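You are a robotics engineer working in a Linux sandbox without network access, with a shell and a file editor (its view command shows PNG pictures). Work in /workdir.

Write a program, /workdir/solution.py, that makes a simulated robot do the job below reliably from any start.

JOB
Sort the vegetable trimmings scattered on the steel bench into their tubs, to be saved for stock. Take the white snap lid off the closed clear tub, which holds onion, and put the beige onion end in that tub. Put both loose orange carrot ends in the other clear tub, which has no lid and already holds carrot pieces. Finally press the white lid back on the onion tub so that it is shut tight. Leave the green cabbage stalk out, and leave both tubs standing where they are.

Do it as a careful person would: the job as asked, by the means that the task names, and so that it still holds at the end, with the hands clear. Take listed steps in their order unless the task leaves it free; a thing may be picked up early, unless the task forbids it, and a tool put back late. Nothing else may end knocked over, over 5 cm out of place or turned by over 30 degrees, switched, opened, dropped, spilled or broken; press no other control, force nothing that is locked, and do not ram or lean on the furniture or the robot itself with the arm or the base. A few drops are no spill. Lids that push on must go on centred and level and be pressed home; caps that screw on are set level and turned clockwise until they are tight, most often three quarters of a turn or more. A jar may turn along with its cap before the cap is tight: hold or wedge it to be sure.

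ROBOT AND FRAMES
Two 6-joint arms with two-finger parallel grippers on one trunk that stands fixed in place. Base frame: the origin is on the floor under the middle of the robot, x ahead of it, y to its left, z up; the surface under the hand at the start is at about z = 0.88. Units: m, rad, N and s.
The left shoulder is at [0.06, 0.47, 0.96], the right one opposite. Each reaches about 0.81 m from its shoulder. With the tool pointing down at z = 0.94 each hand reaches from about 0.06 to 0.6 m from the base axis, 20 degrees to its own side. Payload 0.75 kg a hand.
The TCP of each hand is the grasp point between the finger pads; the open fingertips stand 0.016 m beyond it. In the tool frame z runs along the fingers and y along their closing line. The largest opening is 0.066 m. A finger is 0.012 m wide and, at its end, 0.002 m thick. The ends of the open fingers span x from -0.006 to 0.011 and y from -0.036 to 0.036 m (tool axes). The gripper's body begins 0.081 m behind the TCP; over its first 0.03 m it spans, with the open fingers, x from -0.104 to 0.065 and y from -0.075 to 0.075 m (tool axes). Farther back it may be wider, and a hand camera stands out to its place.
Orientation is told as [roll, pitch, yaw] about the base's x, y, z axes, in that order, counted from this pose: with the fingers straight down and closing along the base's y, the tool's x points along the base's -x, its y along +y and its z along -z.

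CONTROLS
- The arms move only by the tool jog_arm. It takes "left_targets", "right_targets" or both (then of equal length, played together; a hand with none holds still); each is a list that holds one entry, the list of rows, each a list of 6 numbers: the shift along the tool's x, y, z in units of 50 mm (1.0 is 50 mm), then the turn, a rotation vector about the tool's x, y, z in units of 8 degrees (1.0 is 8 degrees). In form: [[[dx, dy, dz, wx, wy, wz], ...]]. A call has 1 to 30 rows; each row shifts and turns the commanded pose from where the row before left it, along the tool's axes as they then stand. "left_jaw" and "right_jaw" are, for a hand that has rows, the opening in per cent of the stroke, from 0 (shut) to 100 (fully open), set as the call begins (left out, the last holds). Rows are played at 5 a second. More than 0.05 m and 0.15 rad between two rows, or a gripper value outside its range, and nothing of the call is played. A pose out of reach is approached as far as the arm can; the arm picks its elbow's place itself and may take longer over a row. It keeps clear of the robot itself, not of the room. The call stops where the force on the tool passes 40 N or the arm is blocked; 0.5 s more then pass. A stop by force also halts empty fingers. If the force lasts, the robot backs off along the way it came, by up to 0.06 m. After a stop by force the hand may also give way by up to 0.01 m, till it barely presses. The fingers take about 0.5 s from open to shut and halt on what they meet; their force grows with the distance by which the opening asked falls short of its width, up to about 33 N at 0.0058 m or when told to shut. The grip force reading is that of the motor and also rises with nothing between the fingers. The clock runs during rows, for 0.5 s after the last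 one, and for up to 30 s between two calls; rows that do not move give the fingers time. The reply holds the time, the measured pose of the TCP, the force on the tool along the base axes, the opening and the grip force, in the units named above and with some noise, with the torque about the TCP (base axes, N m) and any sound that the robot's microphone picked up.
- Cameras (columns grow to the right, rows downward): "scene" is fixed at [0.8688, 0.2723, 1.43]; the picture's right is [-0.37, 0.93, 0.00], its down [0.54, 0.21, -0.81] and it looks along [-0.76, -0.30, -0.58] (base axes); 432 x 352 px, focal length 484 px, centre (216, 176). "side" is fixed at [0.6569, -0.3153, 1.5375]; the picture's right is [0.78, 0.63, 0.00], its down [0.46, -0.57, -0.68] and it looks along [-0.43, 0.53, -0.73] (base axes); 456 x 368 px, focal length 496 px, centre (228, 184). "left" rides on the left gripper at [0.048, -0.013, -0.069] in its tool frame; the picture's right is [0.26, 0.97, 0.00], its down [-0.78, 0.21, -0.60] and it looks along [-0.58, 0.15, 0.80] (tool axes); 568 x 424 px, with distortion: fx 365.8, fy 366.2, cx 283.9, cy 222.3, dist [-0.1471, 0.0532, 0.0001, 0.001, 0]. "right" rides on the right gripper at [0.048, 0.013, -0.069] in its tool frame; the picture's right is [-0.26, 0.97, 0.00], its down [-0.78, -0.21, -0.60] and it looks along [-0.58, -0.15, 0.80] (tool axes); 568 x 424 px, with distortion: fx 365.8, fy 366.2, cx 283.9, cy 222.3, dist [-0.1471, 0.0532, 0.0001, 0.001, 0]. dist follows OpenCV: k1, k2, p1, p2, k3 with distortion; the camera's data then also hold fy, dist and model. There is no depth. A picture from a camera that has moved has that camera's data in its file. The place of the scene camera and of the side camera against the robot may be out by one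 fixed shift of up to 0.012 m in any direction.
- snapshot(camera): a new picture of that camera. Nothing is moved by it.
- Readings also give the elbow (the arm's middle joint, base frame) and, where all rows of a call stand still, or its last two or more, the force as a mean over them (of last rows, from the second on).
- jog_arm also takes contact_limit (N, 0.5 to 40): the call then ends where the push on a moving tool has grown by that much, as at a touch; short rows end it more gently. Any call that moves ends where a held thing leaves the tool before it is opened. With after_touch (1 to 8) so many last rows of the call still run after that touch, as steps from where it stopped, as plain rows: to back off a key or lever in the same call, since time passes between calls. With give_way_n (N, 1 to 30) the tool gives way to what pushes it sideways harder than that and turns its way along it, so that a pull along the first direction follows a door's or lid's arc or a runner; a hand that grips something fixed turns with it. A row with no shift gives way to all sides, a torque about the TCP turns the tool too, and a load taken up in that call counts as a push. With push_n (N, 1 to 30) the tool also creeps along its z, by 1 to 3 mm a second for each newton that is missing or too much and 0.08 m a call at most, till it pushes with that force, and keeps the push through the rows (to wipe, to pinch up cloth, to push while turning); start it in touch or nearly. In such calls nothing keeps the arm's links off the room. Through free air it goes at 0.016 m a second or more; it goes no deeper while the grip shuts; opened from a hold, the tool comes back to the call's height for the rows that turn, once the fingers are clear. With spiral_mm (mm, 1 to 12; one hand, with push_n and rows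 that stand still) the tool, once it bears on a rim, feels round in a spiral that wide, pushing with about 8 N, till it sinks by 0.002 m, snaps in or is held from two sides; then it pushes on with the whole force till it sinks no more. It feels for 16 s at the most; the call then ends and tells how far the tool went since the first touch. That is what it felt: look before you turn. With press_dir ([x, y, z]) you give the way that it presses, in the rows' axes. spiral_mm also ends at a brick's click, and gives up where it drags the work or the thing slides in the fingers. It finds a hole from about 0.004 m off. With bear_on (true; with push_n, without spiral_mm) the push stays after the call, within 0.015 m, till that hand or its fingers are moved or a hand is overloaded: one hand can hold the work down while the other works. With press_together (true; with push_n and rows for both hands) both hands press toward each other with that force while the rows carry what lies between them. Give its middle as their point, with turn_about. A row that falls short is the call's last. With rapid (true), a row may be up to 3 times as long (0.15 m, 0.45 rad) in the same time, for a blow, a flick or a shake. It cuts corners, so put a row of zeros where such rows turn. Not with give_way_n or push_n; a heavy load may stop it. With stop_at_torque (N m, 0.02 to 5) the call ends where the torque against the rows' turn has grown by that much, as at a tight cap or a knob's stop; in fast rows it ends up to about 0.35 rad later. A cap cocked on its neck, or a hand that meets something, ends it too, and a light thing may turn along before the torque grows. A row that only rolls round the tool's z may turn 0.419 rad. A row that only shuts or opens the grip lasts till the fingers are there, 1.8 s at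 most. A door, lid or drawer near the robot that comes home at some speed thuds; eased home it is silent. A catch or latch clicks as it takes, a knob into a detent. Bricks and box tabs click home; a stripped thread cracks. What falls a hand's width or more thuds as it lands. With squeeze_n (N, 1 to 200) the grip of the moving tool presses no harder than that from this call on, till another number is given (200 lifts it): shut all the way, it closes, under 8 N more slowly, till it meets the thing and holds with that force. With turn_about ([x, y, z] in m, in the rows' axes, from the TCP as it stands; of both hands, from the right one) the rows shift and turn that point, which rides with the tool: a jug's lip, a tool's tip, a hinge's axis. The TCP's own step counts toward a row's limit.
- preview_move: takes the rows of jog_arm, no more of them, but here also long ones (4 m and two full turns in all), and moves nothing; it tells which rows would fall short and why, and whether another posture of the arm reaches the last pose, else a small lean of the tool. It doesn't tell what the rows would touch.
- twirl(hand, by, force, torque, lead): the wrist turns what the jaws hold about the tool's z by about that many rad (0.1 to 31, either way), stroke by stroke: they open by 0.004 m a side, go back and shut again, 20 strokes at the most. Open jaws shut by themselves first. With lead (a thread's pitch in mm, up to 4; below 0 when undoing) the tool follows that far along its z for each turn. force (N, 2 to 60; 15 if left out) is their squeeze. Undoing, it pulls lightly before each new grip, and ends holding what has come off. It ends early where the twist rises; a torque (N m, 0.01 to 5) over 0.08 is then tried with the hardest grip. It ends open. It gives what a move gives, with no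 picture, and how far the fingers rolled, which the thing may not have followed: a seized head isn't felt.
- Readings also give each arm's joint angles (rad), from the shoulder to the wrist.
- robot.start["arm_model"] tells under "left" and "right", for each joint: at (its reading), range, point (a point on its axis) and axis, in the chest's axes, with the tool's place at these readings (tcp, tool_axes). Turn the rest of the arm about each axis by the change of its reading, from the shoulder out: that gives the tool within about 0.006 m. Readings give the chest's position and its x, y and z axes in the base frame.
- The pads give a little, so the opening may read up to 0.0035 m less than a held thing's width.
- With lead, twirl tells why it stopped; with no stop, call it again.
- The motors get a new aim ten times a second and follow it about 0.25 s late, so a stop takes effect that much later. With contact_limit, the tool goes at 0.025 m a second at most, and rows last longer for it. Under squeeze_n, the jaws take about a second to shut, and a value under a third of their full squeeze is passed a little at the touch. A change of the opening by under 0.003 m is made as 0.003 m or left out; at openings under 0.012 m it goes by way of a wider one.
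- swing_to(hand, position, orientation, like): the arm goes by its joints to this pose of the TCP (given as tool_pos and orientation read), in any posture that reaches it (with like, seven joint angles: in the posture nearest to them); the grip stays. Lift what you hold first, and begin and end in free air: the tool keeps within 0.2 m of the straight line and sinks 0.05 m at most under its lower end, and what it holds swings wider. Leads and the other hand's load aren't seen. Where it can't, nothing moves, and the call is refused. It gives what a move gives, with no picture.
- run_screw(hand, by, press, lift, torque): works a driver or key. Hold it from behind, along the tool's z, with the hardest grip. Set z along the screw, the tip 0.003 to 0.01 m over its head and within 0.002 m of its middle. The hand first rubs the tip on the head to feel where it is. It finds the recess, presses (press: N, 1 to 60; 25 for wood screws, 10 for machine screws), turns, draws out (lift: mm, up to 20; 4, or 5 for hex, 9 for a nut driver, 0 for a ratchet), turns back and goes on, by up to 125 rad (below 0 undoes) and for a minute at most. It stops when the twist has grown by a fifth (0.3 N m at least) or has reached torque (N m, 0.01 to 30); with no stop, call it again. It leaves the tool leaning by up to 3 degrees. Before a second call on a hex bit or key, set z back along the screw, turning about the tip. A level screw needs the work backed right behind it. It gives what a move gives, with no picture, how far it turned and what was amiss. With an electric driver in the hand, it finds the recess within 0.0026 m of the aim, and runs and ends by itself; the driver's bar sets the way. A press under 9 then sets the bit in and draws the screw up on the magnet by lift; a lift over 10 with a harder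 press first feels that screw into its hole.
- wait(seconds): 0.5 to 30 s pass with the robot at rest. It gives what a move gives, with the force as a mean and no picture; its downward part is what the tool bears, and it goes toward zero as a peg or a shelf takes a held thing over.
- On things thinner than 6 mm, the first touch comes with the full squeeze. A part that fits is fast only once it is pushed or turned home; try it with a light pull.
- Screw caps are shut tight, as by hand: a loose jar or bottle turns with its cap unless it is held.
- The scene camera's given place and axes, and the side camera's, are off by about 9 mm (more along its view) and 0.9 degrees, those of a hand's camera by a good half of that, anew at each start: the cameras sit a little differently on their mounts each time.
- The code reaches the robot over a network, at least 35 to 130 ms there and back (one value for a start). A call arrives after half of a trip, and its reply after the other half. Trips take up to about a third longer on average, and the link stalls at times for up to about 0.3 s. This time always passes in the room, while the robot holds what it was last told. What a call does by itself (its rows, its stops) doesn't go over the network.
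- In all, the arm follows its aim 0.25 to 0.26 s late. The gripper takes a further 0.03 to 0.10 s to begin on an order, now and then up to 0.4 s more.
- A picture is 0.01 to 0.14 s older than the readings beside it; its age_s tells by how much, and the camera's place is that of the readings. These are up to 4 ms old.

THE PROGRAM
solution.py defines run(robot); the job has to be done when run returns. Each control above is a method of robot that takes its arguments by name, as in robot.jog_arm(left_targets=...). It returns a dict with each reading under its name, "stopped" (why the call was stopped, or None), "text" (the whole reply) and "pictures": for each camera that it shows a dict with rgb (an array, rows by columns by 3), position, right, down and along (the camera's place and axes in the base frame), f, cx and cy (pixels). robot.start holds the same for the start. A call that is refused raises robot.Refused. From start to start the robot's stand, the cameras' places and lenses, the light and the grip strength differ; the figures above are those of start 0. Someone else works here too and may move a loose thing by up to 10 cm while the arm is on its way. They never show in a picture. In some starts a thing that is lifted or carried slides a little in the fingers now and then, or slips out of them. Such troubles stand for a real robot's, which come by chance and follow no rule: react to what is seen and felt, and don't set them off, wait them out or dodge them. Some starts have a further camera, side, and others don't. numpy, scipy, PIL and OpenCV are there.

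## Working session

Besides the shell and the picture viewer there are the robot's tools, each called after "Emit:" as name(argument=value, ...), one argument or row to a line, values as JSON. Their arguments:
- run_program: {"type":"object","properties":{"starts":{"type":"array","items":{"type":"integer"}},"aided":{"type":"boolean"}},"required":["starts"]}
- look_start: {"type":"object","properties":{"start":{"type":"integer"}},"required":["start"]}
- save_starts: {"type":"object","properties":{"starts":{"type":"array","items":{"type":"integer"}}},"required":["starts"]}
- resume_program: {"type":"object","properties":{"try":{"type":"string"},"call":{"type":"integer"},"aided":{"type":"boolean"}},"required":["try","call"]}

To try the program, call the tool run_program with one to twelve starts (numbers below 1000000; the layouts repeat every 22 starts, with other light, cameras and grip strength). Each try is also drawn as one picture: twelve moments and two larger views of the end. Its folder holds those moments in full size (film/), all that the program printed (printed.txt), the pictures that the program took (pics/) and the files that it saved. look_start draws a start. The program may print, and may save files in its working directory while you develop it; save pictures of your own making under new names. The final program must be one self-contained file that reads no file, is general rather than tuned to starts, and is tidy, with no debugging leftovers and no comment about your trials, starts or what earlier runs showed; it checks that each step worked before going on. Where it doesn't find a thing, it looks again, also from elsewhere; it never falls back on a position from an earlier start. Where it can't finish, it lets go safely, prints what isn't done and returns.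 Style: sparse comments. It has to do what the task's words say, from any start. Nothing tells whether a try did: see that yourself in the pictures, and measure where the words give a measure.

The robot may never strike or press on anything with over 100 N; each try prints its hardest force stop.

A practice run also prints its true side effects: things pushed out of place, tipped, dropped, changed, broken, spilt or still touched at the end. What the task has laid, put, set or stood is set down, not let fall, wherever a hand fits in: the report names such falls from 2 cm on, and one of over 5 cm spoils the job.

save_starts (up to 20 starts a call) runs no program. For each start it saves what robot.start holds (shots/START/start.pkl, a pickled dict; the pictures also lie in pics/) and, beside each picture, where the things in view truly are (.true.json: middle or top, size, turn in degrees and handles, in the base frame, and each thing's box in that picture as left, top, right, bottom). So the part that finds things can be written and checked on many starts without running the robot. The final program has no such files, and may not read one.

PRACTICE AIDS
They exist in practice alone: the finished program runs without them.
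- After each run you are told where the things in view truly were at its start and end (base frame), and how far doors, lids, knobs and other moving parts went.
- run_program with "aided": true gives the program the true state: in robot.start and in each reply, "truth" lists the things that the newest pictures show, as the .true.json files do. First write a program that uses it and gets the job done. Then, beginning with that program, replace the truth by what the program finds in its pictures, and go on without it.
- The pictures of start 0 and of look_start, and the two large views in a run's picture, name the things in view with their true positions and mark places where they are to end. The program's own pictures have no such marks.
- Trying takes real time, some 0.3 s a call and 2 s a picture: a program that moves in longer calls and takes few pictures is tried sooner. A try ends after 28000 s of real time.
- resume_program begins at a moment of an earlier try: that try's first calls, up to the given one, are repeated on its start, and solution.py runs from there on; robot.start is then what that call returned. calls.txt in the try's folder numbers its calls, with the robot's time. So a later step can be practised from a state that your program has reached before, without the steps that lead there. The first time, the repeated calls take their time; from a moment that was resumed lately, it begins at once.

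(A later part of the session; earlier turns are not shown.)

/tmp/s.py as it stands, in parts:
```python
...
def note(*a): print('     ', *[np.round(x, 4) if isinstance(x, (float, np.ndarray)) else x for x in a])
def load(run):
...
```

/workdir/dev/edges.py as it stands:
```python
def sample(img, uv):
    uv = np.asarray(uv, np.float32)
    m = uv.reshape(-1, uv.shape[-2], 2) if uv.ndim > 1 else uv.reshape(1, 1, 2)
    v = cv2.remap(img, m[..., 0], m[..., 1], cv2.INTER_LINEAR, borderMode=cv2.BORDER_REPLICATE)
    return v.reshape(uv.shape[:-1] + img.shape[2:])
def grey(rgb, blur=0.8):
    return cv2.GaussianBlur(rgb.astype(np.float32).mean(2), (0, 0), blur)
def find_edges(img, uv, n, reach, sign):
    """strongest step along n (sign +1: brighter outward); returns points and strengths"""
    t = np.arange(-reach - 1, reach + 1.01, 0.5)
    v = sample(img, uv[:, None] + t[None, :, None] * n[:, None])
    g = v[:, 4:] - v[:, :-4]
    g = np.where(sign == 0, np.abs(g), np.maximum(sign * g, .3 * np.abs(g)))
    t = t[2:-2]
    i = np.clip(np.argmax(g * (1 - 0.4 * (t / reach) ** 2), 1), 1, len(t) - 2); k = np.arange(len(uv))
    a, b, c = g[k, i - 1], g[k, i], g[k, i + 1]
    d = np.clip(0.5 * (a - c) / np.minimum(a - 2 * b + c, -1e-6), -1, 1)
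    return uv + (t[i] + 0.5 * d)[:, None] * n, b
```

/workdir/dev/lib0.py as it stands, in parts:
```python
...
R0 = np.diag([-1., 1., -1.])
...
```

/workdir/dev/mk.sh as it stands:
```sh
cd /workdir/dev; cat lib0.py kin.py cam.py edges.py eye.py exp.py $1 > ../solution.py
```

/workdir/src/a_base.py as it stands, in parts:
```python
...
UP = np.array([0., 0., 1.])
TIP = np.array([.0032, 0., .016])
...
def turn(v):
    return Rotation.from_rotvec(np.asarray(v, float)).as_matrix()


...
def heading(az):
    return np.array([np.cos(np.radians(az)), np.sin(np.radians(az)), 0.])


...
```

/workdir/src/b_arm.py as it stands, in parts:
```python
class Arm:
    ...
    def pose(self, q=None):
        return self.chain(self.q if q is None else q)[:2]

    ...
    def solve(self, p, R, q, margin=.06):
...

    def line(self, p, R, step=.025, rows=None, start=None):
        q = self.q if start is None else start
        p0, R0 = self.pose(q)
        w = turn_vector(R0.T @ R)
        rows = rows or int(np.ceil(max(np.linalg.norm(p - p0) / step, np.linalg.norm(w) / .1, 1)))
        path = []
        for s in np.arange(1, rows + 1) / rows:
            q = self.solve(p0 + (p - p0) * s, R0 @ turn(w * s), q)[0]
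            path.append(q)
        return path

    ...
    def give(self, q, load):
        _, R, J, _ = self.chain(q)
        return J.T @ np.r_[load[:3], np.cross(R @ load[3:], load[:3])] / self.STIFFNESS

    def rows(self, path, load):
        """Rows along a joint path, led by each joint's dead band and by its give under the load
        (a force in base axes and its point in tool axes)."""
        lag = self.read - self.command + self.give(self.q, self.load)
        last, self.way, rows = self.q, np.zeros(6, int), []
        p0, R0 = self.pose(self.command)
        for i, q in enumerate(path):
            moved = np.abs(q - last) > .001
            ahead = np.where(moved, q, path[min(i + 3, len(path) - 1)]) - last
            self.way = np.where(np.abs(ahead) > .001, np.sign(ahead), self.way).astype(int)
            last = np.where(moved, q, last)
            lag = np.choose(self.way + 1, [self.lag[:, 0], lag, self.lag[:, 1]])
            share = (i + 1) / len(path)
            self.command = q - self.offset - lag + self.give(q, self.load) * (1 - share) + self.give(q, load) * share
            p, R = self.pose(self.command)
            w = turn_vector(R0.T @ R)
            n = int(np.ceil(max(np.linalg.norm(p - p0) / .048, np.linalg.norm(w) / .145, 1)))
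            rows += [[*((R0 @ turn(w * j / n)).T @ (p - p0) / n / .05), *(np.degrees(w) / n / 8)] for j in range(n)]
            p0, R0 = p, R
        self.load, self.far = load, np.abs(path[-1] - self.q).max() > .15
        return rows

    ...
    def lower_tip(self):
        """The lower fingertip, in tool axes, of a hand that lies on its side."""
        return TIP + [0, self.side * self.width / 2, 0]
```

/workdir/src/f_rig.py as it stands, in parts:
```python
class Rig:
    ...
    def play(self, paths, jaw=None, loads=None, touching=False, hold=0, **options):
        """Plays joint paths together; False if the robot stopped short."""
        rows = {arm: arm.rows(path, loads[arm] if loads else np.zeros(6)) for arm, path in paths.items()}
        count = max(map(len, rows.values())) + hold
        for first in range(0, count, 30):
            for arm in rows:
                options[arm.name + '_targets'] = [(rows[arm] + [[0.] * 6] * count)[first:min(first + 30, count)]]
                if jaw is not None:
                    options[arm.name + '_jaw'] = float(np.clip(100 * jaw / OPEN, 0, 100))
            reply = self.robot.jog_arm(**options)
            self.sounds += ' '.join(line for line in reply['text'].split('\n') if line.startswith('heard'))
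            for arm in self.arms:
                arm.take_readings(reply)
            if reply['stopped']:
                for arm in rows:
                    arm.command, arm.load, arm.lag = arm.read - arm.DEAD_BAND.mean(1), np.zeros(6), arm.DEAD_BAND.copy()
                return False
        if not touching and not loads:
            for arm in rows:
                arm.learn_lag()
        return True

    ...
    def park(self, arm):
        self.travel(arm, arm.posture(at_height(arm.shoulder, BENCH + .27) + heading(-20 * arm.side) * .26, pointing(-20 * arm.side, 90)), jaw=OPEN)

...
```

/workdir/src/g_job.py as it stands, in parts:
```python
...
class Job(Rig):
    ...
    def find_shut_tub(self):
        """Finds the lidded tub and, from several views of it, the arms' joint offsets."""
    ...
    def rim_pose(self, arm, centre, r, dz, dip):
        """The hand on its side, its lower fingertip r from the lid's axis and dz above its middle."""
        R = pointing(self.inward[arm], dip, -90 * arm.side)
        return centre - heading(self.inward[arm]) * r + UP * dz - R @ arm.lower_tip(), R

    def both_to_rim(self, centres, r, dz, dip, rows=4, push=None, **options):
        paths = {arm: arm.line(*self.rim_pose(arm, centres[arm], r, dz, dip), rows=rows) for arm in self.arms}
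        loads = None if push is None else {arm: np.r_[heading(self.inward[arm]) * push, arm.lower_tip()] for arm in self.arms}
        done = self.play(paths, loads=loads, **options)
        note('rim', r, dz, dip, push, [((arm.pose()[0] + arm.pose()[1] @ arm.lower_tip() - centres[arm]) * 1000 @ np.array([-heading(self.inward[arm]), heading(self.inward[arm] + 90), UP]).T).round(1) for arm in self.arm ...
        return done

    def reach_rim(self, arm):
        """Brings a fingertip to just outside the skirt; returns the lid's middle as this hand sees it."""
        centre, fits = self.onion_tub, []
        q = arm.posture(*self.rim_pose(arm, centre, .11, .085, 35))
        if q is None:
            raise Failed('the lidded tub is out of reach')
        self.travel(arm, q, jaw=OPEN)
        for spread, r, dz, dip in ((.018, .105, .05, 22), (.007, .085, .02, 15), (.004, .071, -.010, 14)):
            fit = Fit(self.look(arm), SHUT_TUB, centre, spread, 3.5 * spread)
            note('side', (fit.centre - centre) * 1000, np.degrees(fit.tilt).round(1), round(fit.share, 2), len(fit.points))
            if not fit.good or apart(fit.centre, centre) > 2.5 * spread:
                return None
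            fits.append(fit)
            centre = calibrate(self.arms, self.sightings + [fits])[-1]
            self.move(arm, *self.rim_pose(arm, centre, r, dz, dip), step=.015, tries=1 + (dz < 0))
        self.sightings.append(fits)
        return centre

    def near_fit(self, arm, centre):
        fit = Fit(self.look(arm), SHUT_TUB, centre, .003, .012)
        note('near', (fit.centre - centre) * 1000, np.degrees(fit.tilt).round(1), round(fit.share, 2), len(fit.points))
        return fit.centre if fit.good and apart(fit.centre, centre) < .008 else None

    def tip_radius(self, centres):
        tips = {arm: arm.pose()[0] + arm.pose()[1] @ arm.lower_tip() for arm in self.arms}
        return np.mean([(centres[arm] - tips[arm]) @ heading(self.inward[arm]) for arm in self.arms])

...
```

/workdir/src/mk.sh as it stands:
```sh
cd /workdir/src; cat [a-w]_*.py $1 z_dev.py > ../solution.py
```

```bash
cd /workdir; cat > /tmp/pr.py <<'E'
import sys,re,glob
for r in sys.argv[1:]:
    print('==',r); F=''
    for l in open(glob.glob(f'/workdir/runs/{r}')[0]+'/trace.txt'):
        if l.startswith('#'):
            f=re.findall(r'F=\[([^\]]*)\]',l)
            if f: F=l.split()[0]+' '+' | '.join(' '.join(f'{float(x):3.0f}' for x in g.split(',')) for g in f)+(' POP' if 'pop' in l else '')+(' STOP' if 'stopped' in l else '')
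        else:
            l=re.sub(r'\s+',' ',l.replace('array','').replace('(','').replace(')','').replace(',',''))
            if 'TRUE' in l: print('  ',l.replace('TRUE ',''),end='')
            elif ' rim ' in l: print('\n',F,l.replace(' rim ',' '),end='')
            elif 'near' in l: print(l)
    print()
E
python3 /tmp/pr.py 026_start1 026_start6 026_start9
```

```text
== 026_start1
 near [0.3864 0.267 0.2644] [-0.4 0.5] 0.9 78 
 near [-2.7155 1.7452 0.1897] [-0.1 0. ] 0.91 72 

 #35 -10  10   3 |   3   0  -9  0.062 -0.01 14 None [[ 60.9 1.5 -10.5] [ 62. -0.7 -11. ]] 
 #36 -11   8   3 |  -1  -3  -7  0.056 -0.01 14 None [[55.8 0.3 -8.8] [ 55.5 0.7 -10.6]] 
 #37   0  -0 -10 |   0   2  -9  0.056 0.001 14 None [[56.4 -0.1 -2.5] [57.5 1.2 -4.3]] 
 #38   8  -5  -8 |   0  -1  -9  0.056 0.001 14 None [[56.9 -0.3 -2.8] [55.2 1.2 -1.7]]     tub[400 -19 924]/1 lid[400 -18 964]/1 
 #40   6   0  -7 |   3  -5  -8  0.056 0.001 14.0 8.0 [[55.7 -1.5 -1.5] [52.6 4.2 -0.5]]     tub[398 -19 925]/1 lid[398 -19 966]/1 
 #42  -3  14  -6 |  -1 -12  -8  0.0542 0.001 14.0 9.5 [[54.4 -0.1 1.4] [53. 2.7 -1.2]]     tub[399 -19 927]/2 lid[400 -20 967]/2 
 #44   9   4  -5 |   1 -14  -8  0.0537 0.001 14.0 11.0 [[53.8 1. 2.7] [53.3 2.5 -1.4]]     tub[400 -18 927]/2 lid[400 -20 968]/2 
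 #46   1  12  -6 |  -2 -16  -8  0.0536 0.001 14.0 12.5 [[54.3 -0.1 2. ] [52.6 2.1 0.2]]     tub[400 -19 928]/1 lid[400 -19 968]/1 
 #48  -5  20  -9 |   1 -19  -9  0.0535 0.001 15.2 14.0 [[53. 1.2 3.3] [53.5 1.5 -0.8]]     tub[401 -19 928]/2 lid[401 -20 968]/2 
 #50  -4  22 -10 |   3 -22 -10  0.0533 0.001 16.4 15.5 [[53.4 1.1 0.4] [52.8 2.1 -3. ]]     tub[401 -18 925]/2 lid[401 -20 965]/2 
 #52  -3  22  -9 |   3 -23 -12  0.0531 0.001 17.6 17.0 [[53.3 0.8 1.1] [52.8 2.8 -6.1]]     tub[400 -18 925]/4 lid[400 -20 965]/4 
 #54  -3  24  -9 |   4 -25 -12  0.053 0.001 18.8 18.5 [[53.1 0.2 3.4] [52.6 3.2 -6.7]]     tub[399 -17 926]/5 lid[400 -21 966]/5 
 #56  -3  25  -8 |   3 -27 -12  0.0529 0.001 20.0 20.0 [[52.4 -0.5 4.9] [53.3 3. -6.7]]     tub[399 -17 927]/6 lid[400 -21 966]/6 
 #58  -3  26  -6 |   6 -29 -12  0.0528 0.001 21.2 21.5 [[50.8 0. 9.1] [54.2 1.6 -9.3]]     tub[400 -17 928]/9 lid[401 -23 967]/9 
 #60 -12  32   2 |   7 -30 -14  0.0525 0.001 22.4 23.0 [[48.5 -4.1 8.5] [ 55.4 1.4 -11.6]]     tub[400 -17 930]/13 lid[402 -26 969]/13 
 #62 -12  31   2 |   9 -32 -15  0.0519 0.001 23.6 24.5 [[47.1 -2.5 10.3] [ 56.2 0.5 -11.2]]     tub[401 -17 931]/13 lid[403 -26 970]/13 
 #64 -14  33   2 |  10 -32 -13  0.0517 0.001 24.8 26.0 [[50. -2.9 4.7] [54.4 -0.4 -8.3]]     tub[401 -17 931]/9 lid[403 -23 970]/9 
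 #66   2  -1   2 |   2  -1  -0 STOP  0.0522 0.001 26.0 27.5 [[46.9 -0.9 9.2] [58.7 -2.5 -9.9]]     tub[404 -20 929]/9 lid[405 -27 968]/9 
 #68  -2  15   7 |   7 -16   4  0.0528 -0.005 14 13.75 [[52.3 -3.3 -6.3] [53.4 2.1 -7.5]] 
 #69   1   0   6 |  -1  -2   4  0.0529 -0.007 14 0.0 [[53.6 -1.5 -9.1] [54.2 -0.9 -9.5]] 
 #70  13 -10  -6 |  15   8  -5  0.066 -0.008 14 None [[ 66.3 -1.9 -13.4] [ 65.1 2.9 -13.1]]     tub[403 -20 921]/0 lid[403 -20 961]/0 
== 026_start6
 near [ 0.1578 -0.2924 -0.3124] [0.3 0.3] 0.94 67 
 near [ 1.9346 -1.6146 -0.1003] [0.1 0.1] 0.89 75 

 #35 -12  11   3 | -16  -7   2  0.062 -0.01 14 None [[62.4 -1.6 -9.6] [62.1 1.1 -9.2]] 
 #36 -12  11   2 | -14  -9   2  0.056 -0.01 14 None [[ 56.2 0.3 -10.4] [56.1 -0.2 -9.9]] 
 #37  -2   2  -9 |  -2   0  -9  0.056 0.001 14 None [[58.5 3.2 -3.8] [55.5 0.8 0.7]] 
 #38  -3   2  -8 |  10   3  -6  0.056 0.001 14 None [[55.6 0.6 -0.9] [56.7 -1.8 0.6]]     tub[451 -22 926]/2 lid[450 -21 966]/2 
 #40  12  -1  -4 |  18  -4  -4  0.0562 0.001 14.0 8.0 [[54.5 -1.9 -0.8] [54.7 -0.3 1.1]]     tub[449 -21 926]/1 lid[448 -20 966]/1 
 #42  14   1  -4 |   8  -7  -5  0.0546 0.001 14.0 9.5 [[54.9 -0.5 -2. ] [53.7 0.5 1.4]]     tub[449 -20 925]/2 lid[448 -19 966]/2 
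 #44  -4  17  -8 |   8 -11  -5  0.0543 0.001 14.0 11.0 [[54.7 1.7 -1.2] [53.4 0.9 1.6]]     tub[449 -20 926]/1 lid[449 -19 966]/1 
 #46  -5  18  -8 |  -7 -20   2  0.054 0.001 14.0 12.5 [[54.4 0.9 1.4] [53.5 1.2 -0.1]]     tub[449 -19 927]/1 lid[449 -20 967]/1 
 #48  -3  21 -10 |   0 -20  -8  0.054 0.001 15.2 14.0 [[55.3 3.6 -1.4] [51.8 0.7 -0. ]]     tub[450 -18 925]/1 lid[450 -18 965]/1 
 #50  -1  24 -10 |  11 -18  -6  0.0536 0.001 16.4 15.5 [[55.5 4.4 -2.3] [51.5 1.8 -1.1]]     tub[450 -18 924]/1 lid[450 -17 964]/1 
 #52  -1  24  -9 |  -0 -23  -8  0.0535 0.001 17.6 17.0 [[55.1 5.2 -1.5] [51.7 1.3 0. ]]     tub[450 -18 925]/1 lid[450 -18 965]/1 
 #54  -6  30  -8 |  -0 -30  -4 POP  0.0534 0.001 18.8 18.5 [[51.3 -1.4 -2.4] [48.3 5.3 -0.7]]     tub[438 -20 963]/19 lid[ 418 -17 1004]/20 
 #56   2   6   5 |   4  -8   5  0.0498 -0.005 14 9.25 [[52.2 2.2 -5.5] [47.9 1.3 -4.7]] 
 #57   3  -0   4 |   2  -0   4  0.05 -0.007 14 0.0 [[ 51.2 0.4 -10.1] [52.2 -3.1 -6. ]] 
 #58  14 -12  -6 |  17   9  -5  0.066 -0.008 14 None [[ 67.8 1.7 -13.2] [67.3 -1.6 -7.2]]     tub[445 -21 921]/0 lid[444 -22 962]/0 
== 026_start9
 near [ 0.3375 -0.2524 -0.2461] [-0.3 0.8] 0.95 80 
 near [-0.2379 0.3718 -0.0581] [0.2 0.2] 0.9 77 

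 #35 -12  10   2 |  -6  -4   0  0.062 -0.01 14 None [[ 61.5 0.6 -11.7] [60.2 -1.5 -7.6]] 
 #36 -12  10   3 | -14  -8   2  0.056 -0.01 14 None [[55.6 0.1 -9.4] [57.4 0. -9.2]] 
 #37   0  -0 -10 |   4   1  -7  0.056 0.001 14 None [[56.2 1.5 -6.4] [56.8 -1. -3.1]] 
 #38   1  -2 -10 |  18   9  -6  0.056 0.001 14 None [[56.6 2.2 -5.7] [57.1 0.3 -4.5]]     tub[449 -20 921]/0 lid[449 -20 961]/0 
 #40   2   7 -10 |  17  -1  -6  0.0568 0.001 14.0 8.0 [[55.8 1.8 -4.4] [52.9 3.8 -5.1]]     tub[447 -19 922]/0 lid[447 -19 962]/0 
 #42  -2  16  -7 |  -4 -12  -8  0.0544 0.001 14.0 9.5 [[55.4 1.4 -3.5] [52.4 1.7 0.5]]     tub[449 -20 925]/2 lid[448 -19 965]/2 
 #44  -3  16  -7 |  18  -6  -3  0.0539 0.001 14.0 11.0 [[54.2 1.7 -2.1] [53. 2.5 -1. ]]     tub[449 -20 925]/1 lid[448 -19 965]/1 
 #46  -3  20  -8 |  17 -10  -3  0.0536 0.001 14.0 12.5 [[53.9 1.4 -1.3] [53.6 2.8 -2.2]]     tub[448 -20 925]/1 lid[448 -20 965]/1 
 #48  -4  21  -9 |   1 -20  -8  0.0537 0.001 15.2 14.0 [[53.2 0.4 -4.2] [53.7 3.2 -3.1]]     tub[448 -21 923]/1 lid[447 -20 963]/1 
 #50  -4  24 -10 |   1 -22  -8  0.0534 0.001 16.4 15.5 [[53. 1. -3.2] [54. 2.7 -3.3]]     tub[448 -21 923]/0 lid[448 -21 963]/0 
 #52  -4  21  -9 |   2 -19  -9 POP  0.0535 0.001 17.6 17.0 [[51.5 -0.5 -4.3] [51.8 4.4 -3. ]]     tub[448 -22 943]/5 lid[447 -18 986]/6 
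 #54  -2   6   6 |   5  -7   4  0.0516 -0.005 14 8.5 [[50.2 -0.5 -5.2] [48.7 5.5 -6.5]] 
 #55 -13   8   3 | -16  -8   0  0.0495 -0.007 14 0.0 [[51.8 4.5 -7.8] [51.3 -0.2 -6.4]] 
 #56  13 -10  -7 |  17   8  -5  0.066 -0.008 14 None [[ 66.6 3.1 -15.3] [ 67.2 0.7 -12.2]]     tub[445 -22 921]/0 lid[445 -22 962]/0 
```

```bash
cd /workdir; for r in runs/0[01]* runs/02[01]*; do echo "$r $(grep -c . $r/calls.txt) pop=$(cat $r/printed.txt $r/calls.txt | grep -c pop)"; done | tr '\n' ';'; echo; wc -l dev/e*.py | tr '\n' ';'; for f in dev/e3.py dev/e4.py dev/e5.py dev/e6.py; do echo "--$f"; cat $f | cut -c1-170 | head -30; done
```

```text
runs/003_start0 17 pop=0;runs/004_start0 20 pop=0;runs/005_start0 34 pop=0;runs/006_start0 26 pop=0;runs/007_start0 28 pop=0;runs/008_start0 29 pop=0;runs/009_start0 32 pop=0;runs/010_start0 17 pop=0;runs/011_start0 27 pop=0;runs/012_start0 24 pop=0;runs/013_start0 43 pop=1;runs/014_start0 32 pop=2;runs/015_start0 45 pop=0;runs/016_start0 35 pop=1;runs/017_start0 58 pop=0;runs/018_start0 34 pop=0;runs/018_start1 34 pop=0;runs/018_start2 34 pop=0;runs/018_start3 34 pop=0;runs/019_start0 59 pop=0;runs/020_start0 61 pop=0;runs/021_start0 82 pop=0;
   24 dev/e1.py;   28 dev/e10.py;   16 dev/e11.py;   22 dev/e12.py;   17 dev/e2.py;   22 dev/e3.py;   15 dev/e4.py;   22 dev/e5.py;   20 dev/e6.py;   18 dev/e7.py;   14 dev/e8.py;   30 dev/e9.py;   18 dev/edges.py;  222 dev/exp.py;  120 dev/eye.py;  608 total;--dev/e3.py
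NEAR = dict(reaches=(8, 5, 3, 2), sd=.001, tilt_sd=.01)
def run(robot):
    b = boot(robot)
    c = np.array(thing(robot.start, 'food tub lid')[0]['centre'])
    b.move('left', [0.3, 0.3, 1.15])
    az = 38; d = dirv(az)
    swing(b, 'right', c - d * 0.14 + [0, 0, 0.11], aim(az, 12, 90), [.9, 0, 2, 0, -.6, 1.57])
    c, t = see_lid(b, 'right', c)
    servo(b, 'right', *rim_pose(c, t, az, .095, .035), jaw=60)
    c, t = see_lid(b, 'right', c, t)
    servo(b, 'right', *rim_pose(c, t, az, .072), jaw=35)
    see_lid(b, 'right', c, t, **NEAR)
    servo(b, 'right', *rim_pose(c, t, az, .056), step=.004)
    see_lid(b, 'right', c, t, **NEAR)
    b.move('right', jaw=0, hold=6)
    see_lid(b, 'right', c, t, **NEAR)
    p, R = b.pose('right')
    for i in range(1, 4):
        go(b, 'right', p + [0, 0, .01 * i], R, step=.003, learn=False, tag='lift')
        look(b, 'right')
    look(b, 'scene', 'side')
    b.save()
--dev/e4.py
def run(robot):
    b = boot(robot)
    c = np.array(thing(robot.start, 'food tub lid')[0]['centre'])
    b.move('left', [0.3, 0.3, 1.15])
    az = 38; d = dirv(az); s = dirv(az + 90)
    c, t = pinch(b, c, az)
    p, R = b.pose('right'); tip = p + R @ TIP
    for name, w, dz in (('fardown', s * .2, 0), ('farup', -s * .12, -.012), ('roll', d * .2, -.003)):
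        P, Q = about(p, R, tip, w)
        go(b, 'right', P + [0, 0, dz], Q, step=.003, turn=.03, learn=False, tag=name); print(b.last['right_ft_torque'])
        look(b, 'right')
        go(b, 'right', p + [0, 0, .008], R, step=.003, turn=.03, learn=False, tag='lift')
        look(b, 'right')
        go(b, 'right', p, R, step=.003, turn=.03, learn=False)
    b.save()
--dev/e5.py
def run(robot):
    b = boot(robot)
    c0 = np.array(thing(robot.start, 'food tub lid')[0]['centre'])
    b.move('left', [0.3, 0.25, 1.15])
    az = 38; d = dirv(az); s = dirv(az + 90)
    c, t = pinch(b, c0, az)
    p, R = b.pose('right'); tip = p + R @ TIP
    RL = aim(-55, 60)
    servo(b, 'left', c0 + [-.03, .07, .11], RL, n=1, step=.03)
    cl, tl = see_lid(b, 'left', c0, sd=.015)
    servo(b, 'left', cl + [0, 0, .02] - RL @ TIP + d * .0, RL, jaw=0, n=2)
    pl = cl + [0, 0, .005] - RL @ TIP
    go(b, 'left', pl - [0, 0, .03], RL, step=.004, learn=False, tag='press')
    look(b, 'side')
    for dz in (.008, .016, .026):
        go(b, 'right', p + [0, 0, dz], R, step=.003, turn=.03, learn=False, tag='lift'); print(b.last['left_contact_force'])
        look(b, 'right')
    go(b, 'right', p, R, step=.003, turn=.03, learn=False)
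    go(b, 'left', pl + [0, 0, .04], RL, step=.01, learn=False)
    go(b, 'right', p + [0, 0, .015], R, step=.003, turn=.03, learn=False, tag='lift')
    look(b, 'right')
    b.save()
--dev/e6.py
def run(robot):
    b = resume(robot, '008', 13)
    c0 = np.array([.454, -.017, .962])
    p, R = b.pose('right')
    az = -60; RL = aim(az, 50); d = dirv(az)
    servo(b, 'left', c0 - d * .10 + [0, 0, .06], RL, n=1, step=.03)
    cl, tl = see_lid(b, 'left', c0, sd=.015)
    servo(b, 'left', *rim_pose(cl, tl, az, .075, -.045, 50, 0), n=2)
    cl, tl = see_lid(b, 'left', cl, tl, sd=.005, tilt_sd=.02)
    servo(b, 'left', *rim_pose(cl, tl, az, .052, -.062, 50, 0), n=2, step=.01)
    look(b, 'left')
    pl, RL = rim_pose(cl, tl, az, .040, -.062, 50, 0)
    go(b, 'left', pl, RL, step=.003, learn=False, tag='in')
    look(b, 'left')
    b.move('left', jaw=80, hold=5)
    look(b, 'left', 'side')
    for dz in (.008, .016, .026):
        go(b, 'right', p + [0, 0, dz], R, step=.003, turn=.03, learn=False, tag='lift'); print(b.last['left_contact_force'], b.last['left_width'])
        look(b, 'right')
    b.save()
```

```bash
cd /workdir/src; cat > x0.py <<'E'
import glob
def tru(tag=''):
    r = REC.snapshot(camera='scene'); T = r['truth']
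    lid = [t for t in T if t['name'] == 'food tub lid']; tub = sorted([t for t in T if t['name'] == 'food tub'], key=lambda t: t['centre'][1])
    s = ' '.join(f"{n}{np.round(np.array(t[0]['centre']) * 1000).astype(int)}/{t[0]['tilt']}" for n, t in (('tub', tub), ('lid', lid)) if t)
    note('TRUE', tag, s); return s
def resumed(robot, run):
    d = glob.glob(f'/workdir/runs/{run}')[0]; log = pickle.load(open(d + '/log.pkl', 'rb')); S = pickle.load(open(d + '/state.pkl', 'rb'))
    robot.start = log[0][2]; J = Job(robot)
    for a, s in zip(J.arms, S['arms']): a.__dict__.update(s)
    return J, dict(zip(J.arms, S['c']))
E
cat > x4.py <<'E'
def run(robot):
    J, centres = resumed(robot, '026_start1')
    D0, D1 = 8, 28
    for r, dz in ((.064, -.010), (.056, -.010)):
        J.both_to_rim(centres, r, dz, D0, touching=r < .06)
    J.sounds = ''
    for push in (9, 12, 15, 18, 21):
        J.both_to_rim(centres, .056, .001, D0, touching=True)
        J.both_to_rim(centres, .056, .001, D0, touching=True)
        J.both_to_rim(centres, J.tip_radius(centres), .001, D0, 3, push); a = tru()
        ok = J.both_to_rim(centres, J.tip_radius(centres), .001, D1, 3, push); b = tru()
        print(push, 'pop' in J.sounds, a, '->', b)
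        for share, dz, dip in ((.3, -.005, 20), (0, -.008, D0)):
            J.both_to_rim(centres, J.tip_radius(centres), dz, dip, 3, push * share)
        if 'pop' in J.sounds: break
    J.both_to_rim(centres, .066, -.008, 14)
    print('end', tru())
E
sh mk.sh "x0.py x4.py"; grep -n "^ *3[345]\b" ../runs/026_start1/calls.txt | cut -c1-150; python3 -c "
import pickle,glob
for d in sorted(glob.glob('/workdir/runs/026*')): print(d[-6:],pickle.load(open(d+'/state.pkl','rb'))['call'],end='; ')"
```

```text
33:33 54.4 s snapshot
34:34 55.2 s snapshot
35:35 57.3 s jog_arm
start1 34; start2 34; start4 33; start5 34; start6 34; start7 33; start8 33; start9 34; 
```

Emit:
resume_program(
  try="026_start1",
  call=34,
  aided=true,
)

```text
start 1: the program ran to its end; ended at 83 s after 28 calls; force stops 0; side effects: none; picture: runs/027_start1/film.png
truly, at the start (base frame, m): food tub middle [0.4, -0.02, 0.921], turned 90.0 degrees; onion end middle [0.299, 0.059, 0.89], turned 90.0 degrees; carrot end middle [0.302, 0.153, 0.889], turned 91.0 degrees; food tub middle [0.4, 0.24, 0.921], turned 90.0 degrees; carrot end middle [0.405, 0.11, 0.888], turned 91.0 degrees; food tub lid middle [0.4, -0.02, 0.961], turned 90.0 degrees; old carrot piece middle [0.387, 0.238, 0.892], turned 101.0 degrees; peeled onion half middle [0.374, -0.02, 0.895], turned 90.0 degrees; old carrot piece middle [0.419, 0.246, 0.893], turned 101.0 degrees; peeled onion half middle [0.413, -0.043, 0.895], turned 90.0 degrees; cabbage stalk middle [0.321, 0.36, 0.89], turned 90.0 degrees; ramekin middle [0.36, -0.16, 0.9], turned 90.0 degrees; table spoon middle [0.573, 0.25, 0.885], turned -179.0 degrees; fork middle [0.577, 0.205, 0.885], turned 178.0 degrees; fork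 middle [0.587, 0.295, 0.885], turned -177.0 degrees; table spoon middle [0.571, 0.34, 0.885], turned -177.0 degrees
truly, at the end (base frame, m): food tub middle [0.403, -0.021, 0.921], turned 89.0 degrees; onion end middle [0.299, 0.059, 0.89], turned 90.0 degrees; carrot end middle [0.302, 0.153, 0.889], turned 91.0 degrees; food tub middle [0.4, 0.24, 0.921], turned 90.0 degrees; carrot end middle [0.405, 0.11, 0.888], turned 91.0 degrees; food tub lid middle [0.402, -0.021, 0.962], turned 89.0 degrees; peeled onion half middle [0.415, -0.04, 0.895], turned 92.0 degrees; peeled onion half middle [0.415, 0.001, 0.895], turned 82.0 degrees; peeled onion half middle [0.378, -0.022, 0.895], turned 90.0 degrees; ramekin middle [0.36, -0.16, 0.9], turned 90.0 degrees; old carrot piece middle [0.387, 0.238, 0.892], turned 101.0 degrees; old carrot piece middle [0.419, 0.246, 0.893], turned 101.0 degrees; fork middle [0.577, 0.205, 0.885], turned 178.0 degrees; dinner plate middle [0.6, -0.26, 0.892], turned 90.0 degrees; table spoon middle [0.573, 0.25, 0.885], turned -179.0 degrees; water glass middle [0.675, 0.122, 0.938], turned 90.0 degrees
9 False tub[396 -19 922]/1 lid[396 -19 962]/1 -> tub[399 -18 924]/3 lid[400 -21 964]/3
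12 False tub[393 -19 924]/1 lid[393 -20 965]/1 -> tub[397 -19 924]/4 lid[397 -21 965]/4
15 True tub[399 -24 923]/1 lid[398 -23 963]/1 -> tub[395 -16 938]/10 lid[398 -23 978]/10
end tub[403 -21 921]/0 lid[402 -21 962]/0
```

```bash
cd /workdir/src; python3 - <<'E'
s=open('b_arm.py').read()
s=s.replace('''    def rows(self, path, load):
        """Rows along a joint path, led by each joint's dead band and by its give under the load
        (a force in base axes and its point in tool axes)."""''','''    def rows(self, path, loads):
        """Rows along a joint path, led by each joint's dead band and by its give under the loads
        (each a force in base axes and its point in tool axes)."""''')
s=s.replace("for i, q in enumerate(path):\n            moved","for i, (q, load) in enumerate(zip(path, loads)):\n            moved")
s=s.replace('''            share = (i + 1) / len(path)
            self.command = q - self.offset - lag + self.give(q, self.load) * (1 - share) + self.give(q, load) * share
''','''            self.command = q - self.offset - lag + self.give(q, load)
''')
open('b_arm.py','w').write(s)
s=open('f_rig.py').read()
s=s.replace("arm.rows(path, loads[arm] if loads else np.zeros(6))","arm.rows(path, loads[arm] if loads else np.zeros((len(path), 6)))")
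s=s.replace("""                    arm.command, arm.load, arm.lag = arm.read - arm.DEAD_BAND.mean(1), np.zeros(6), arm.DEAD_BAND.copy()
""","""                    arm.load, arm.lag = np.zeros(6), arm.DEAD_BAND.copy()
                    arm.command = arm.read - ('measured one' not in reply['stopped']) * arm.DEAD_BAND.mean(1)
""")
open('f_rig.py','w').write(s)
s=open('g_job.py').read()
a=s.index("    def both_to_rim("); b=s.index("    def reach_rim(")
s=s[:a]+'''    def along_rim(self, centres, *stages, **options):
        """Moves the lower fingertips through stages of (rows, r, dz, dip, inward push)."""
        paths, loads = {}, {}
        for arm, centre in centres.items():
            path, pushes = [arm.q], [np.linalg.norm(arm.load[:3])]
            for rows, r, dz, dip, push in stages:
                path += arm.line(*self.rim_pose(arm, centre, r, dz, dip), rows=rows, start=path[-1], about=arm.lower_tip())
                pushes += list(np.linspace(pushes[-1], push, rows + 1)[1:])
            paths[arm], loads[arm] = path[1:], [np.r_[heading(self.inward[arm]) * push, arm.lower_tip()] for push in pushes[1:]]
        done = self.play(paths, loads=loads, **options)
        note('rim', stages[-1], [((arm.pose()[0] + arm.pose()[1] @ arm.lower_tip() - centres[arm]) * 1000 @ np.array([-heading(self.inward[arm]), heading(self.inward[arm] + 90), UP]).T).round(1) for arm in centres])
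        return done

'''+s[b:]
open('g_job.py','w').write(s)
s=open('b_arm.py').read()
s=s.replace("def line(self, p, R, step=.025, rows=None, start=None):","def line(self, p, R, step=.025, rows=None, start=None, about=TIP):")
s=s.replace("""            q = self.solve(p0 + (p - p0) * s, R0 @ turn(w * s), q)[0]
""","""            axes = R0 @ turn(w * s)
            q = self.solve((p0 + R0 @ about) * (1 - s) + (p + R @ about) * s - axes @ about, axes, q)[0]
""")
open('b_arm.py','w').write(s)
E
cat > x5.py <<'E'
def run(robot):
    J = Job(robot); L, R = J.arms
    J.park(R); J.find_shut_tub(); J.park(R)
    centres = {arm: J.reach_rim(arm) for arm in (R, L)}
    centres = {arm: J.near_fit(arm, centres[arm]) for arm in J.arms}
    pickle.dump(dict(c=[centres[a] for a in J.arms], arms=[{k: getattr(a, k) for k in ('offset', 'lag', 'command', 'load', 'read')} for a in J.arms], call=len(REC.log) - 1), open('state.pkl', 'wb'))
    D0, D1 = 8, 38
    J.along_rim(centres, (3, .063, -.010, D0, 0)); J.along_rim(centres, (3, .056, -.010, D0, 0))
    J.sounds = ''
    for push in (9, 11, 13, 15, 17, 19, 22, 25):
        J.along_rim(centres, (4, .056, .001, D0, 0))
        J.along_rim(centres, (3, .054, .001, D0, push))
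        r = J.tip_radius(centres)
        J.along_rim(centres, (4, r, .001, D1, push), (1, r, .001, D1, push), (1, r, -.003, D1, 4), (4, .055, -.009, D0, 0))
        s = tru()
        if 'pop' in J.sounds: break
    print(push, 'pop' in J.sounds, s)
    J.along_rim(centres, (3, .066, -.008, 14, 0))
    print('end', tru())
E
sh mk.sh "x0.py x5.py"
```

```text
(no output)
```

Emit:
run_program(
  starts=[1,4,5,6,8,9],
  aided=true,
)

```text
start 1: the program ran to its end; ended at 82 s after 54 calls; force stops 0; side effects: none; picture: runs/028_start1/film.png
truly, at the start (base frame, m): food tub middle [0.4, -0.02, 0.921], turned 90.0 degrees; onion end middle [0.299, 0.059, 0.89], turned 90.0 degrees; carrot end middle [0.302, 0.153, 0.889], turned 91.0 degrees; food tub middle [0.4, 0.24, 0.921], turned 90.0 degrees; carrot end middle [0.405, 0.11, 0.888], turned 91.0 degrees; food tub lid middle [0.4, -0.02, 0.961], turned 90.0 degrees; old carrot piece middle [0.387, 0.238, 0.892], turned 101.0 degrees; peeled onion half middle [0.374, -0.02, 0.895], turned 90.0 degrees; old carrot piece middle [0.419, 0.246, 0.893], turned 101.0 degrees; peeled onion half middle [0.413, -0.043, 0.895], turned 90.0 degrees; cabbage stalk middle [0.321, 0.36, 0.89], turned 90.0 degrees; ramekin middle [0.36, -0.16, 0.9], turned 90.0 degrees; table spoon middle [0.573, 0.25, 0.885], turned -179.0 degrees; fork middle [0.577, 0.205, 0.885], turned 178.0 degrees; fork middle [0.587, 0.295, 0.885], turned -177.0 degrees; table spoon middle [0.571, 0.34, 0.885], turned -177.0 degrees
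truly, at the end (base frame, m): food tub middle [0.393, -0.022, 0.921], turned 88.0 degrees; onion end middle [0.299, 0.059, 0.89], turned 90.0 degrees; carrot end middle [0.302, 0.153, 0.889], turned 91.0 degrees; food tub middle [0.4, 0.24, 0.921], turned 90.0 degrees; carrot end middle [0.405, 0.11, 0.888], turned 91.0 degrees; food tub lid middle [0.394, -0.022, 0.962], turned 88.0 degrees; peeled onion half middle [0.404, -0.044, 0.895], turned 85.0 degrees; peeled onion half middle [0.405, -0.001, 0.895], turned 85.0 degrees; peeled onion half middle [0.369, -0.021, 0.895], turned 93.0 degrees; ramekin middle [0.36, -0.16, 0.9], turned 90.0 degrees; old carrot piece middle [0.387, 0.238, 0.892], turned 101.0 degrees; old carrot piece middle [0.419, 0.246, 0.893], turned 101.0 degrees; fork middle [0.577, 0.205, 0.885], turned 178.0 degrees; dinner plate middle [0.6, -0.26, 0.892], turned 90.0 degrees; table spoon middle [0.573, 0.25, 0.885], turned -179.0 degrees; water glass middle [0.675, 0.122, 0.938], turned 90.0 degrees
15 True tub[393 -22 921]/0 lid[394 -22 962]/0
end tub[393 -22 921]/0 lid[394 -22 962]/0

start 4: the program ran to its end; ended at 71 s after 41 calls; force stops 0; side effects: none; picture: runs/028_start4/film.png
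truly, at the start (base frame, m): food tub middle [0.4, -0.02, 0.921], turned 90.0 degrees; onion end middle [0.299, 0.059, 0.89], turned 90.0 degrees; carrot end middle [0.302, 0.153, 0.889], turned 91.0 degrees; food tub middle [0.4, 0.24, 0.921], turned 90.0 degrees; carrot end middle [0.405, 0.11, 0.888], turned 91.0 degrees; food tub lid middle [0.4, -0.02, 0.961], turned 90.0 degrees; peeled onion half middle [0.374, -0.02, 0.895], turned 90.0 degrees; ramekin middle [0.36, -0.16, 0.9], turned 90.0 degrees; peeled onion half middle [0.413, -0.043, 0.895], turned 90.0 degrees; peeled onion half middle [0.413, 0.002, 0.895], turned 90.0 degrees; old carrot piece middle [0.387, 0.238, 0.892], turned 101.0 degrees; old carrot piece middle [0.419, 0.246, 0.893], turned 101.0 degrees; cabbage stalk middle [0.321, 0.36, 0.89], turned 90.0 degrees; table spoon middle [0.573, 0.25, 0.885], turned -179.0 degrees; fork middle [0.577, 0.205, 0.885], turned 178.0 degrees
truly, at the end (base frame, m): food tub middle [0.402, -0.022, 0.921], turned 89.0 degrees; onion end middle [0.299, 0.059, 0.89], turned 90.0 degrees; carrot end middle [0.302, 0.153, 0.889], turned 91.0 degrees; food tub middle [0.4, 0.24, 0.921], turned 90.0 degrees; carrot end middle [0.405, 0.11, 0.888], turned 91.0 degrees; food tub lid middle [0.402, -0.022, 0.962], turned 90.0 degrees; peeled onion half middle [0.412, -0.042, 0.895], turned 92.0 degrees; peeled onion half middle [0.416, 0.0, 0.895], turned 88.0 degrees; peeled onion half middle [0.376, -0.023, 0.895], turned 90.0 degrees; ramekin middle [0.36, -0.16, 0.9], turned 90.0 degrees; old carrot piece middle [0.387, 0.238, 0.892], turned 101.0 degrees; old carrot piece middle [0.419, 0.246, 0.893], turned 101.0 degrees; fork middle [0.577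, 0.205, 0.885], turned 178.0 degrees; dinner plate middle [0.6, -0.26, 0.892], turned 90.0 degrees; table spoon middle [0.573, 0.25, 0.885], turned -179.0 degrees; water glass middle [0.675, 0.122, 0.938], turned 90.0 degrees
9 True tub[402 -22 921]/0 lid[402 -22 962]/0
end tub[402 -22 921]/0 lid[402 -22 962]/0

start 5: the program ran to its end; ended at 72 s after 46 calls; force stops 0; side effects: none; picture: runs/028_start5/film.png
truly, at the start (base frame, m): food tub middle [0.4, 0.03, 0.921], turned 90.0 degrees; onion end middle [0.299, 0.109, 0.89], turned 90.0 degrees; carrot end middle [0.302, 0.203, 0.889], turned 91.0 degrees; food tub middle [0.4, 0.29, 0.921], turned 90.0 degrees; carrot end middle [0.405, 0.16, 0.888], turned 91.0 degrees; food tub lid middle [0.4, 0.03, 0.961], turned 90.0 degrees; old carrot piece middle [0.387, 0.288, 0.892], turned 101.0 degrees; old carrot piece middle [0.419, 0.296, 0.893], turned 101.0 degrees; peeled onion half middle [0.374, 0.03, 0.895], turned 90.0 degrees; peeled onion half middle [0.413, 0.052, 0.895], turned 90.0 degrees; peeled onion half middle [0.413, 0.007, 0.895], turned 90.0 degrees; cabbage stalk middle [0.321, 0.41, 0.89], turned 90.0 degrees; table spoon middle [0.573, 0.3, 0.885], turned -179.0 degrees; fork middle [0.577, 0.255, 0.885], turned 178.0 degrees; ramekin middle [0.36, -0.11, 0.9], turned 90.0 degrees; fork middle [0.587, 0.345, 0.885], turned -177.0 degrees
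truly, at the end (base frame, m): food tub middle [0.394, 0.027, 0.921], turned 89.0 degrees; onion end middle [0.299, 0.109, 0.89], turned 90.0 degrees; carrot end middle [0.302, 0.203, 0.889], turned 91.0 degrees; food tub middle [0.4, 0.29, 0.921], turned 90.0 degrees; carrot end middle [0.405, 0.16, 0.888], turned 91.0 degrees; food tub lid middle [0.395, 0.026, 0.962], turned 89.0 degrees; peeled onion half middle [0.405, 0.002, 0.895], turned 93.0 degrees; peeled onion half middle [0.41, 0.043, 0.895], turned 85.0 degrees; peeled onion half middle [0.369, 0.02, 0.895], turned 94.0 degrees; ramekin middle [0.36, -0.11, 0.9], turned 90.0 degrees; old carrot piece middle [0.387, 0.288, 0.892], turned 101.0 degrees; old carrot piece middle [0.419, 0.296, 0.893], turned 101.0 degrees; fork middle [0.577, 0.255, 0.885], turned 178.0 degrees; dinner plate middle [0.6, -0.21, 0.892], turned 90.0 degrees; table spoon middle [0.573, 0.3, 0.885], turned -179.0 degrees; water glass middle [0.675, 0.172, 0.938], turned 90.0 degrees
11 True tub[394  27 921]/0 lid[395  26 962]/0
end tub[394  27 921]/0 lid[395  26 962]/0

start 6: the program ran to its end; ended at 80 s after 50 calls; force stops 0; side effects: none; picture: runs/028_start6/film.png
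truly, at the start (base frame, m): food tub middle [0.45, -0.02, 0.921], turned 90.0 degrees; onion end middle [0.349, 0.059, 0.89], turned 90.0 degrees; carrot end middle [0.351, 0.153, 0.889], turned 91.0 degrees; food tub middle [0.45, 0.24, 0.921], turned 90.0 degrees; carrot end middle [0.455, 0.111, 0.888], turned 91.0 degrees; food tub lid middle [0.45, -0.02, 0.961], turned 90.0 degrees; old carrot piece middle [0.437, 0.238, 0.892], turned 101.0 degrees; ramekin middle [0.41, -0.16, 0.9], turned 90.0 degrees; peeled onion half middle [0.424, -0.02, 0.895], turned 90.0 degrees; old carrot piece middle [0.469, 0.246, 0.893], turned 101.0 degrees; cabbage stalk middle [0.37, 0.36, 0.89], turned 90.0 degrees; peeled onion half middle [0.463, 0.003, 0.895], turned 90.0 degrees; table spoon middle [0.622, 0.25, 0.885], turned -179.0 degrees; fork middle [0.626, 0.205, 0.885], turned 178.0 degrees; table spoon middle [0.621, 0.34, 0.885], turned -177.0 degrees; fork middle [0.637, 0.295, 0.885], turned -177.0 degrees
truly, at the end (base frame, m): food tub middle [0.451, -0.016, 0.921], turned 87.0 degrees; onion end middle [0.349, 0.059, 0.89], turned 90.0 degrees; carrot end middle [0.351, 0.153, 0.889], turned 91.0 degrees; food tub middle [0.45, 0.24, 0.921], turned 90.0 degrees; carrot end middle [0.455, 0.111, 0.888], turned 91.0 degrees; food tub lid middle [0.452, -0.016, 0.962], turned 86.0 degrees; peeled onion half middle [0.461, 0.009, 0.895], turned 81.0 degrees; peeled onion half middle [0.46, -0.036, 0.895], turned 96.0 degrees; peeled onion half middle [0.425, -0.012, 0.895], turned 90.0 degrees; ramekin middle [0.41, -0.16, 0.9], turned 90.0 degrees; old carrot piece middle [0.437, 0.238, 0.892], turned 101.0 degrees; old carrot piece middle [0.469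, 0.246, 0.893], turned 101.0 degrees; fork middle [0.626, 0.205, 0.885], turned 178.0 degrees; dinner plate middle [0.65, -0.26, 0.892], turned 90.0 degrees; table spoon middle [0.622, 0.25, 0.885], turned -179.0 degrees; water glass middle [0.725, 0.122, 0.938], turned 90.0 degrees
13 True tub[451 -16 921]/0 lid[452 -16 962]/0
end tub[451 -16 921]/0 lid[452 -16 962]/0

start 8: the program ran to its end; ended at 72 s after 45 calls; force stops 0; side effects: none; picture: runs/028_start8/film.png
truly, at the start (base frame, m): food tub middle [0.4, 0.03, 0.921], turned 90.0 degrees; onion end middle [0.299, 0.109, 0.89], turned 90.0 degrees; carrot end middle [0.302, 0.203, 0.889], turned 91.0 degrees; food tub middle [0.4, 0.29, 0.921], turned 90.0 degrees; carrot end middle [0.405, 0.16, 0.888], turned 91.0 degrees; food tub lid middle [0.4, 0.03, 0.961], turned 90.0 degrees; old carrot piece middle [0.387, 0.288, 0.892], turned 101.0 degrees; old carrot piece middle [0.419, 0.296, 0.893], turned 101.0 degrees; peeled onion half middle [0.374, 0.03, 0.895], turned 90.0 degrees; peeled onion half middle [0.413, 0.052, 0.895], turned 90.0 degrees; peeled onion half middle [0.413, 0.007, 0.895], turned 90.0 degrees; cabbage stalk middle [0.321, 0.41, 0.89], turned 90.0 degrees; fork middle [0.577, 0.255, 0.885], turned 178.0 degrees; table spoon middle [0.573, 0.3, 0.885], turned -179.0 degrees; ramekin middle [0.36, -0.11, 0.9], turned 90.0 degrees; fork middle [0.587, 0.345, 0.885], turned -177.0 degrees
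truly, at the end (base frame, m): food tub middle [0.397, 0.03, 0.921], turned 89.0 degrees; onion end middle [0.299, 0.109, 0.89], turned 90.0 degrees; carrot end middle [0.302, 0.203, 0.889], turned 91.0 degrees; food tub middle [0.4, 0.29, 0.921], turned 90.0 degrees; carrot end middle [0.405, 0.16, 0.888], turned 91.0 degrees; food tub lid middle [0.397, 0.029, 0.962], turned 92.0 degrees; peeled onion half middle [0.407, 0.009, 0.895], turned 97.0 degrees; peeled onion half middle [0.407, 0.053, 0.895], turned 76.0 degrees; peeled onion half middle [0.371, 0.029, 0.895], turned 93.0 degrees; ramekin middle [0.36, -0.11, 0.9], turned 90.0 degrees; old carrot piece middle [0.387, 0.288, 0.892], turned 101.0 degrees; old carrot piece middle [0.419, 0.296, 0.893], turned 101.0 degrees; fork middle [0.577, 0.255, 0.885], turned 178.0 degrees; dinner plate middle [0.6, -0.21, 0.892], turned 90.0 degrees; table spoon middle [0.573, 0.3, 0.885], turned -179.0 degrees; water glass middle [0.675, 0.172, 0.938], turned 90.0 degrees
11 True tub[397  30 921]/0 lid[397  29 962]/0
end tub[397  30 921]/0 lid[397  29 962]/0

start 9: the program ran to its end; ended at 84 s after 54 calls; force stops 0; side effects: none; picture: runs/028_start9/film.png
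truly, at the start (base frame, m): food tub middle [0.45, -0.02, 0.921], turned 90.0 degrees; onion end middle [0.349, 0.059, 0.89], turned 90.0 degrees; carrot end middle [0.352, 0.153, 0.889], turned 91.0 degrees; food tub middle [0.45, 0.24, 0.921], turned 90.0 degrees; carrot end middle [0.455, 0.11, 0.888], turned 91.0 degrees; food tub lid middle [0.45, -0.02, 0.961], turned 90.0 degrees; old carrot piece middle [0.437, 0.238, 0.892], turned 101.0 degrees; ramekin middle [0.41, -0.16, 0.9], turned 90.0 degrees; peeled onion half middle [0.424, -0.02, 0.895], turned 90.0 degrees; old carrot piece middle [0.469, 0.246, 0.893], turned 101.0 degrees; peeled onion half middle [0.463, -0.043, 0.895], turned 90.0 degrees; cabbage stalk middle [0.371, 0.36, 0.89], turned 90.0 degrees; peeled onion half middle [0.463, 0.002, 0.895], turned 90.0 degrees; table spoon middle [0.623, 0.25, 0.885], turned -179.0 degrees; fork middle [0.627, 0.205, 0.885], turned 178.0 degrees; table spoon middle [0.621, 0.34, 0.885], turned -177.0 degrees
truly, at the end (base frame, m): food tub middle [0.444, -0.02, 0.921], turned 88.0 degrees; onion end middle [0.349, 0.059, 0.89], turned 90.0 degrees; carrot end middle [0.352, 0.153, 0.889], turned 91.0 degrees; food tub middle [0.45, 0.24, 0.921], turned 90.0 degrees; carrot end middle [0.455, 0.11, 0.888], turned 91.0 degrees; food tub lid middle [0.445, -0.02, 0.962], turned 88.0 degrees; peeled onion half middle [0.458, 0.003, 0.895], turned 88.0 degrees; peeled onion half middle [0.456, -0.042, 0.895], turned 88.0 degrees; peeled onion half middle [0.418, -0.019, 0.895], turned 88.0 degrees; ramekin middle [0.41, -0.16, 0.9], turned 90.0 degrees; old carrot piece middle [0.437, 0.238, 0.892], turned 101.0 degrees; old carrot piece middle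 [0.469, 0.246, 0.893], turned 101.0 degrees; fork middle [0.627, 0.205, 0.885], turned 178.0 degrees; dinner plate middle [0.65, -0.26, 0.892], turned 90.0 degrees; table spoon middle [0.623, 0.25, 0.885], turned -179.0 degrees; water glass middle [0.725, 0.122, 0.938], turned 90.0 degrees
15 True tub[444 -20 921]/0 lid[445 -20 962]/0
end tub[444 -20 921]/0 lid[445 -20 962]/0
```

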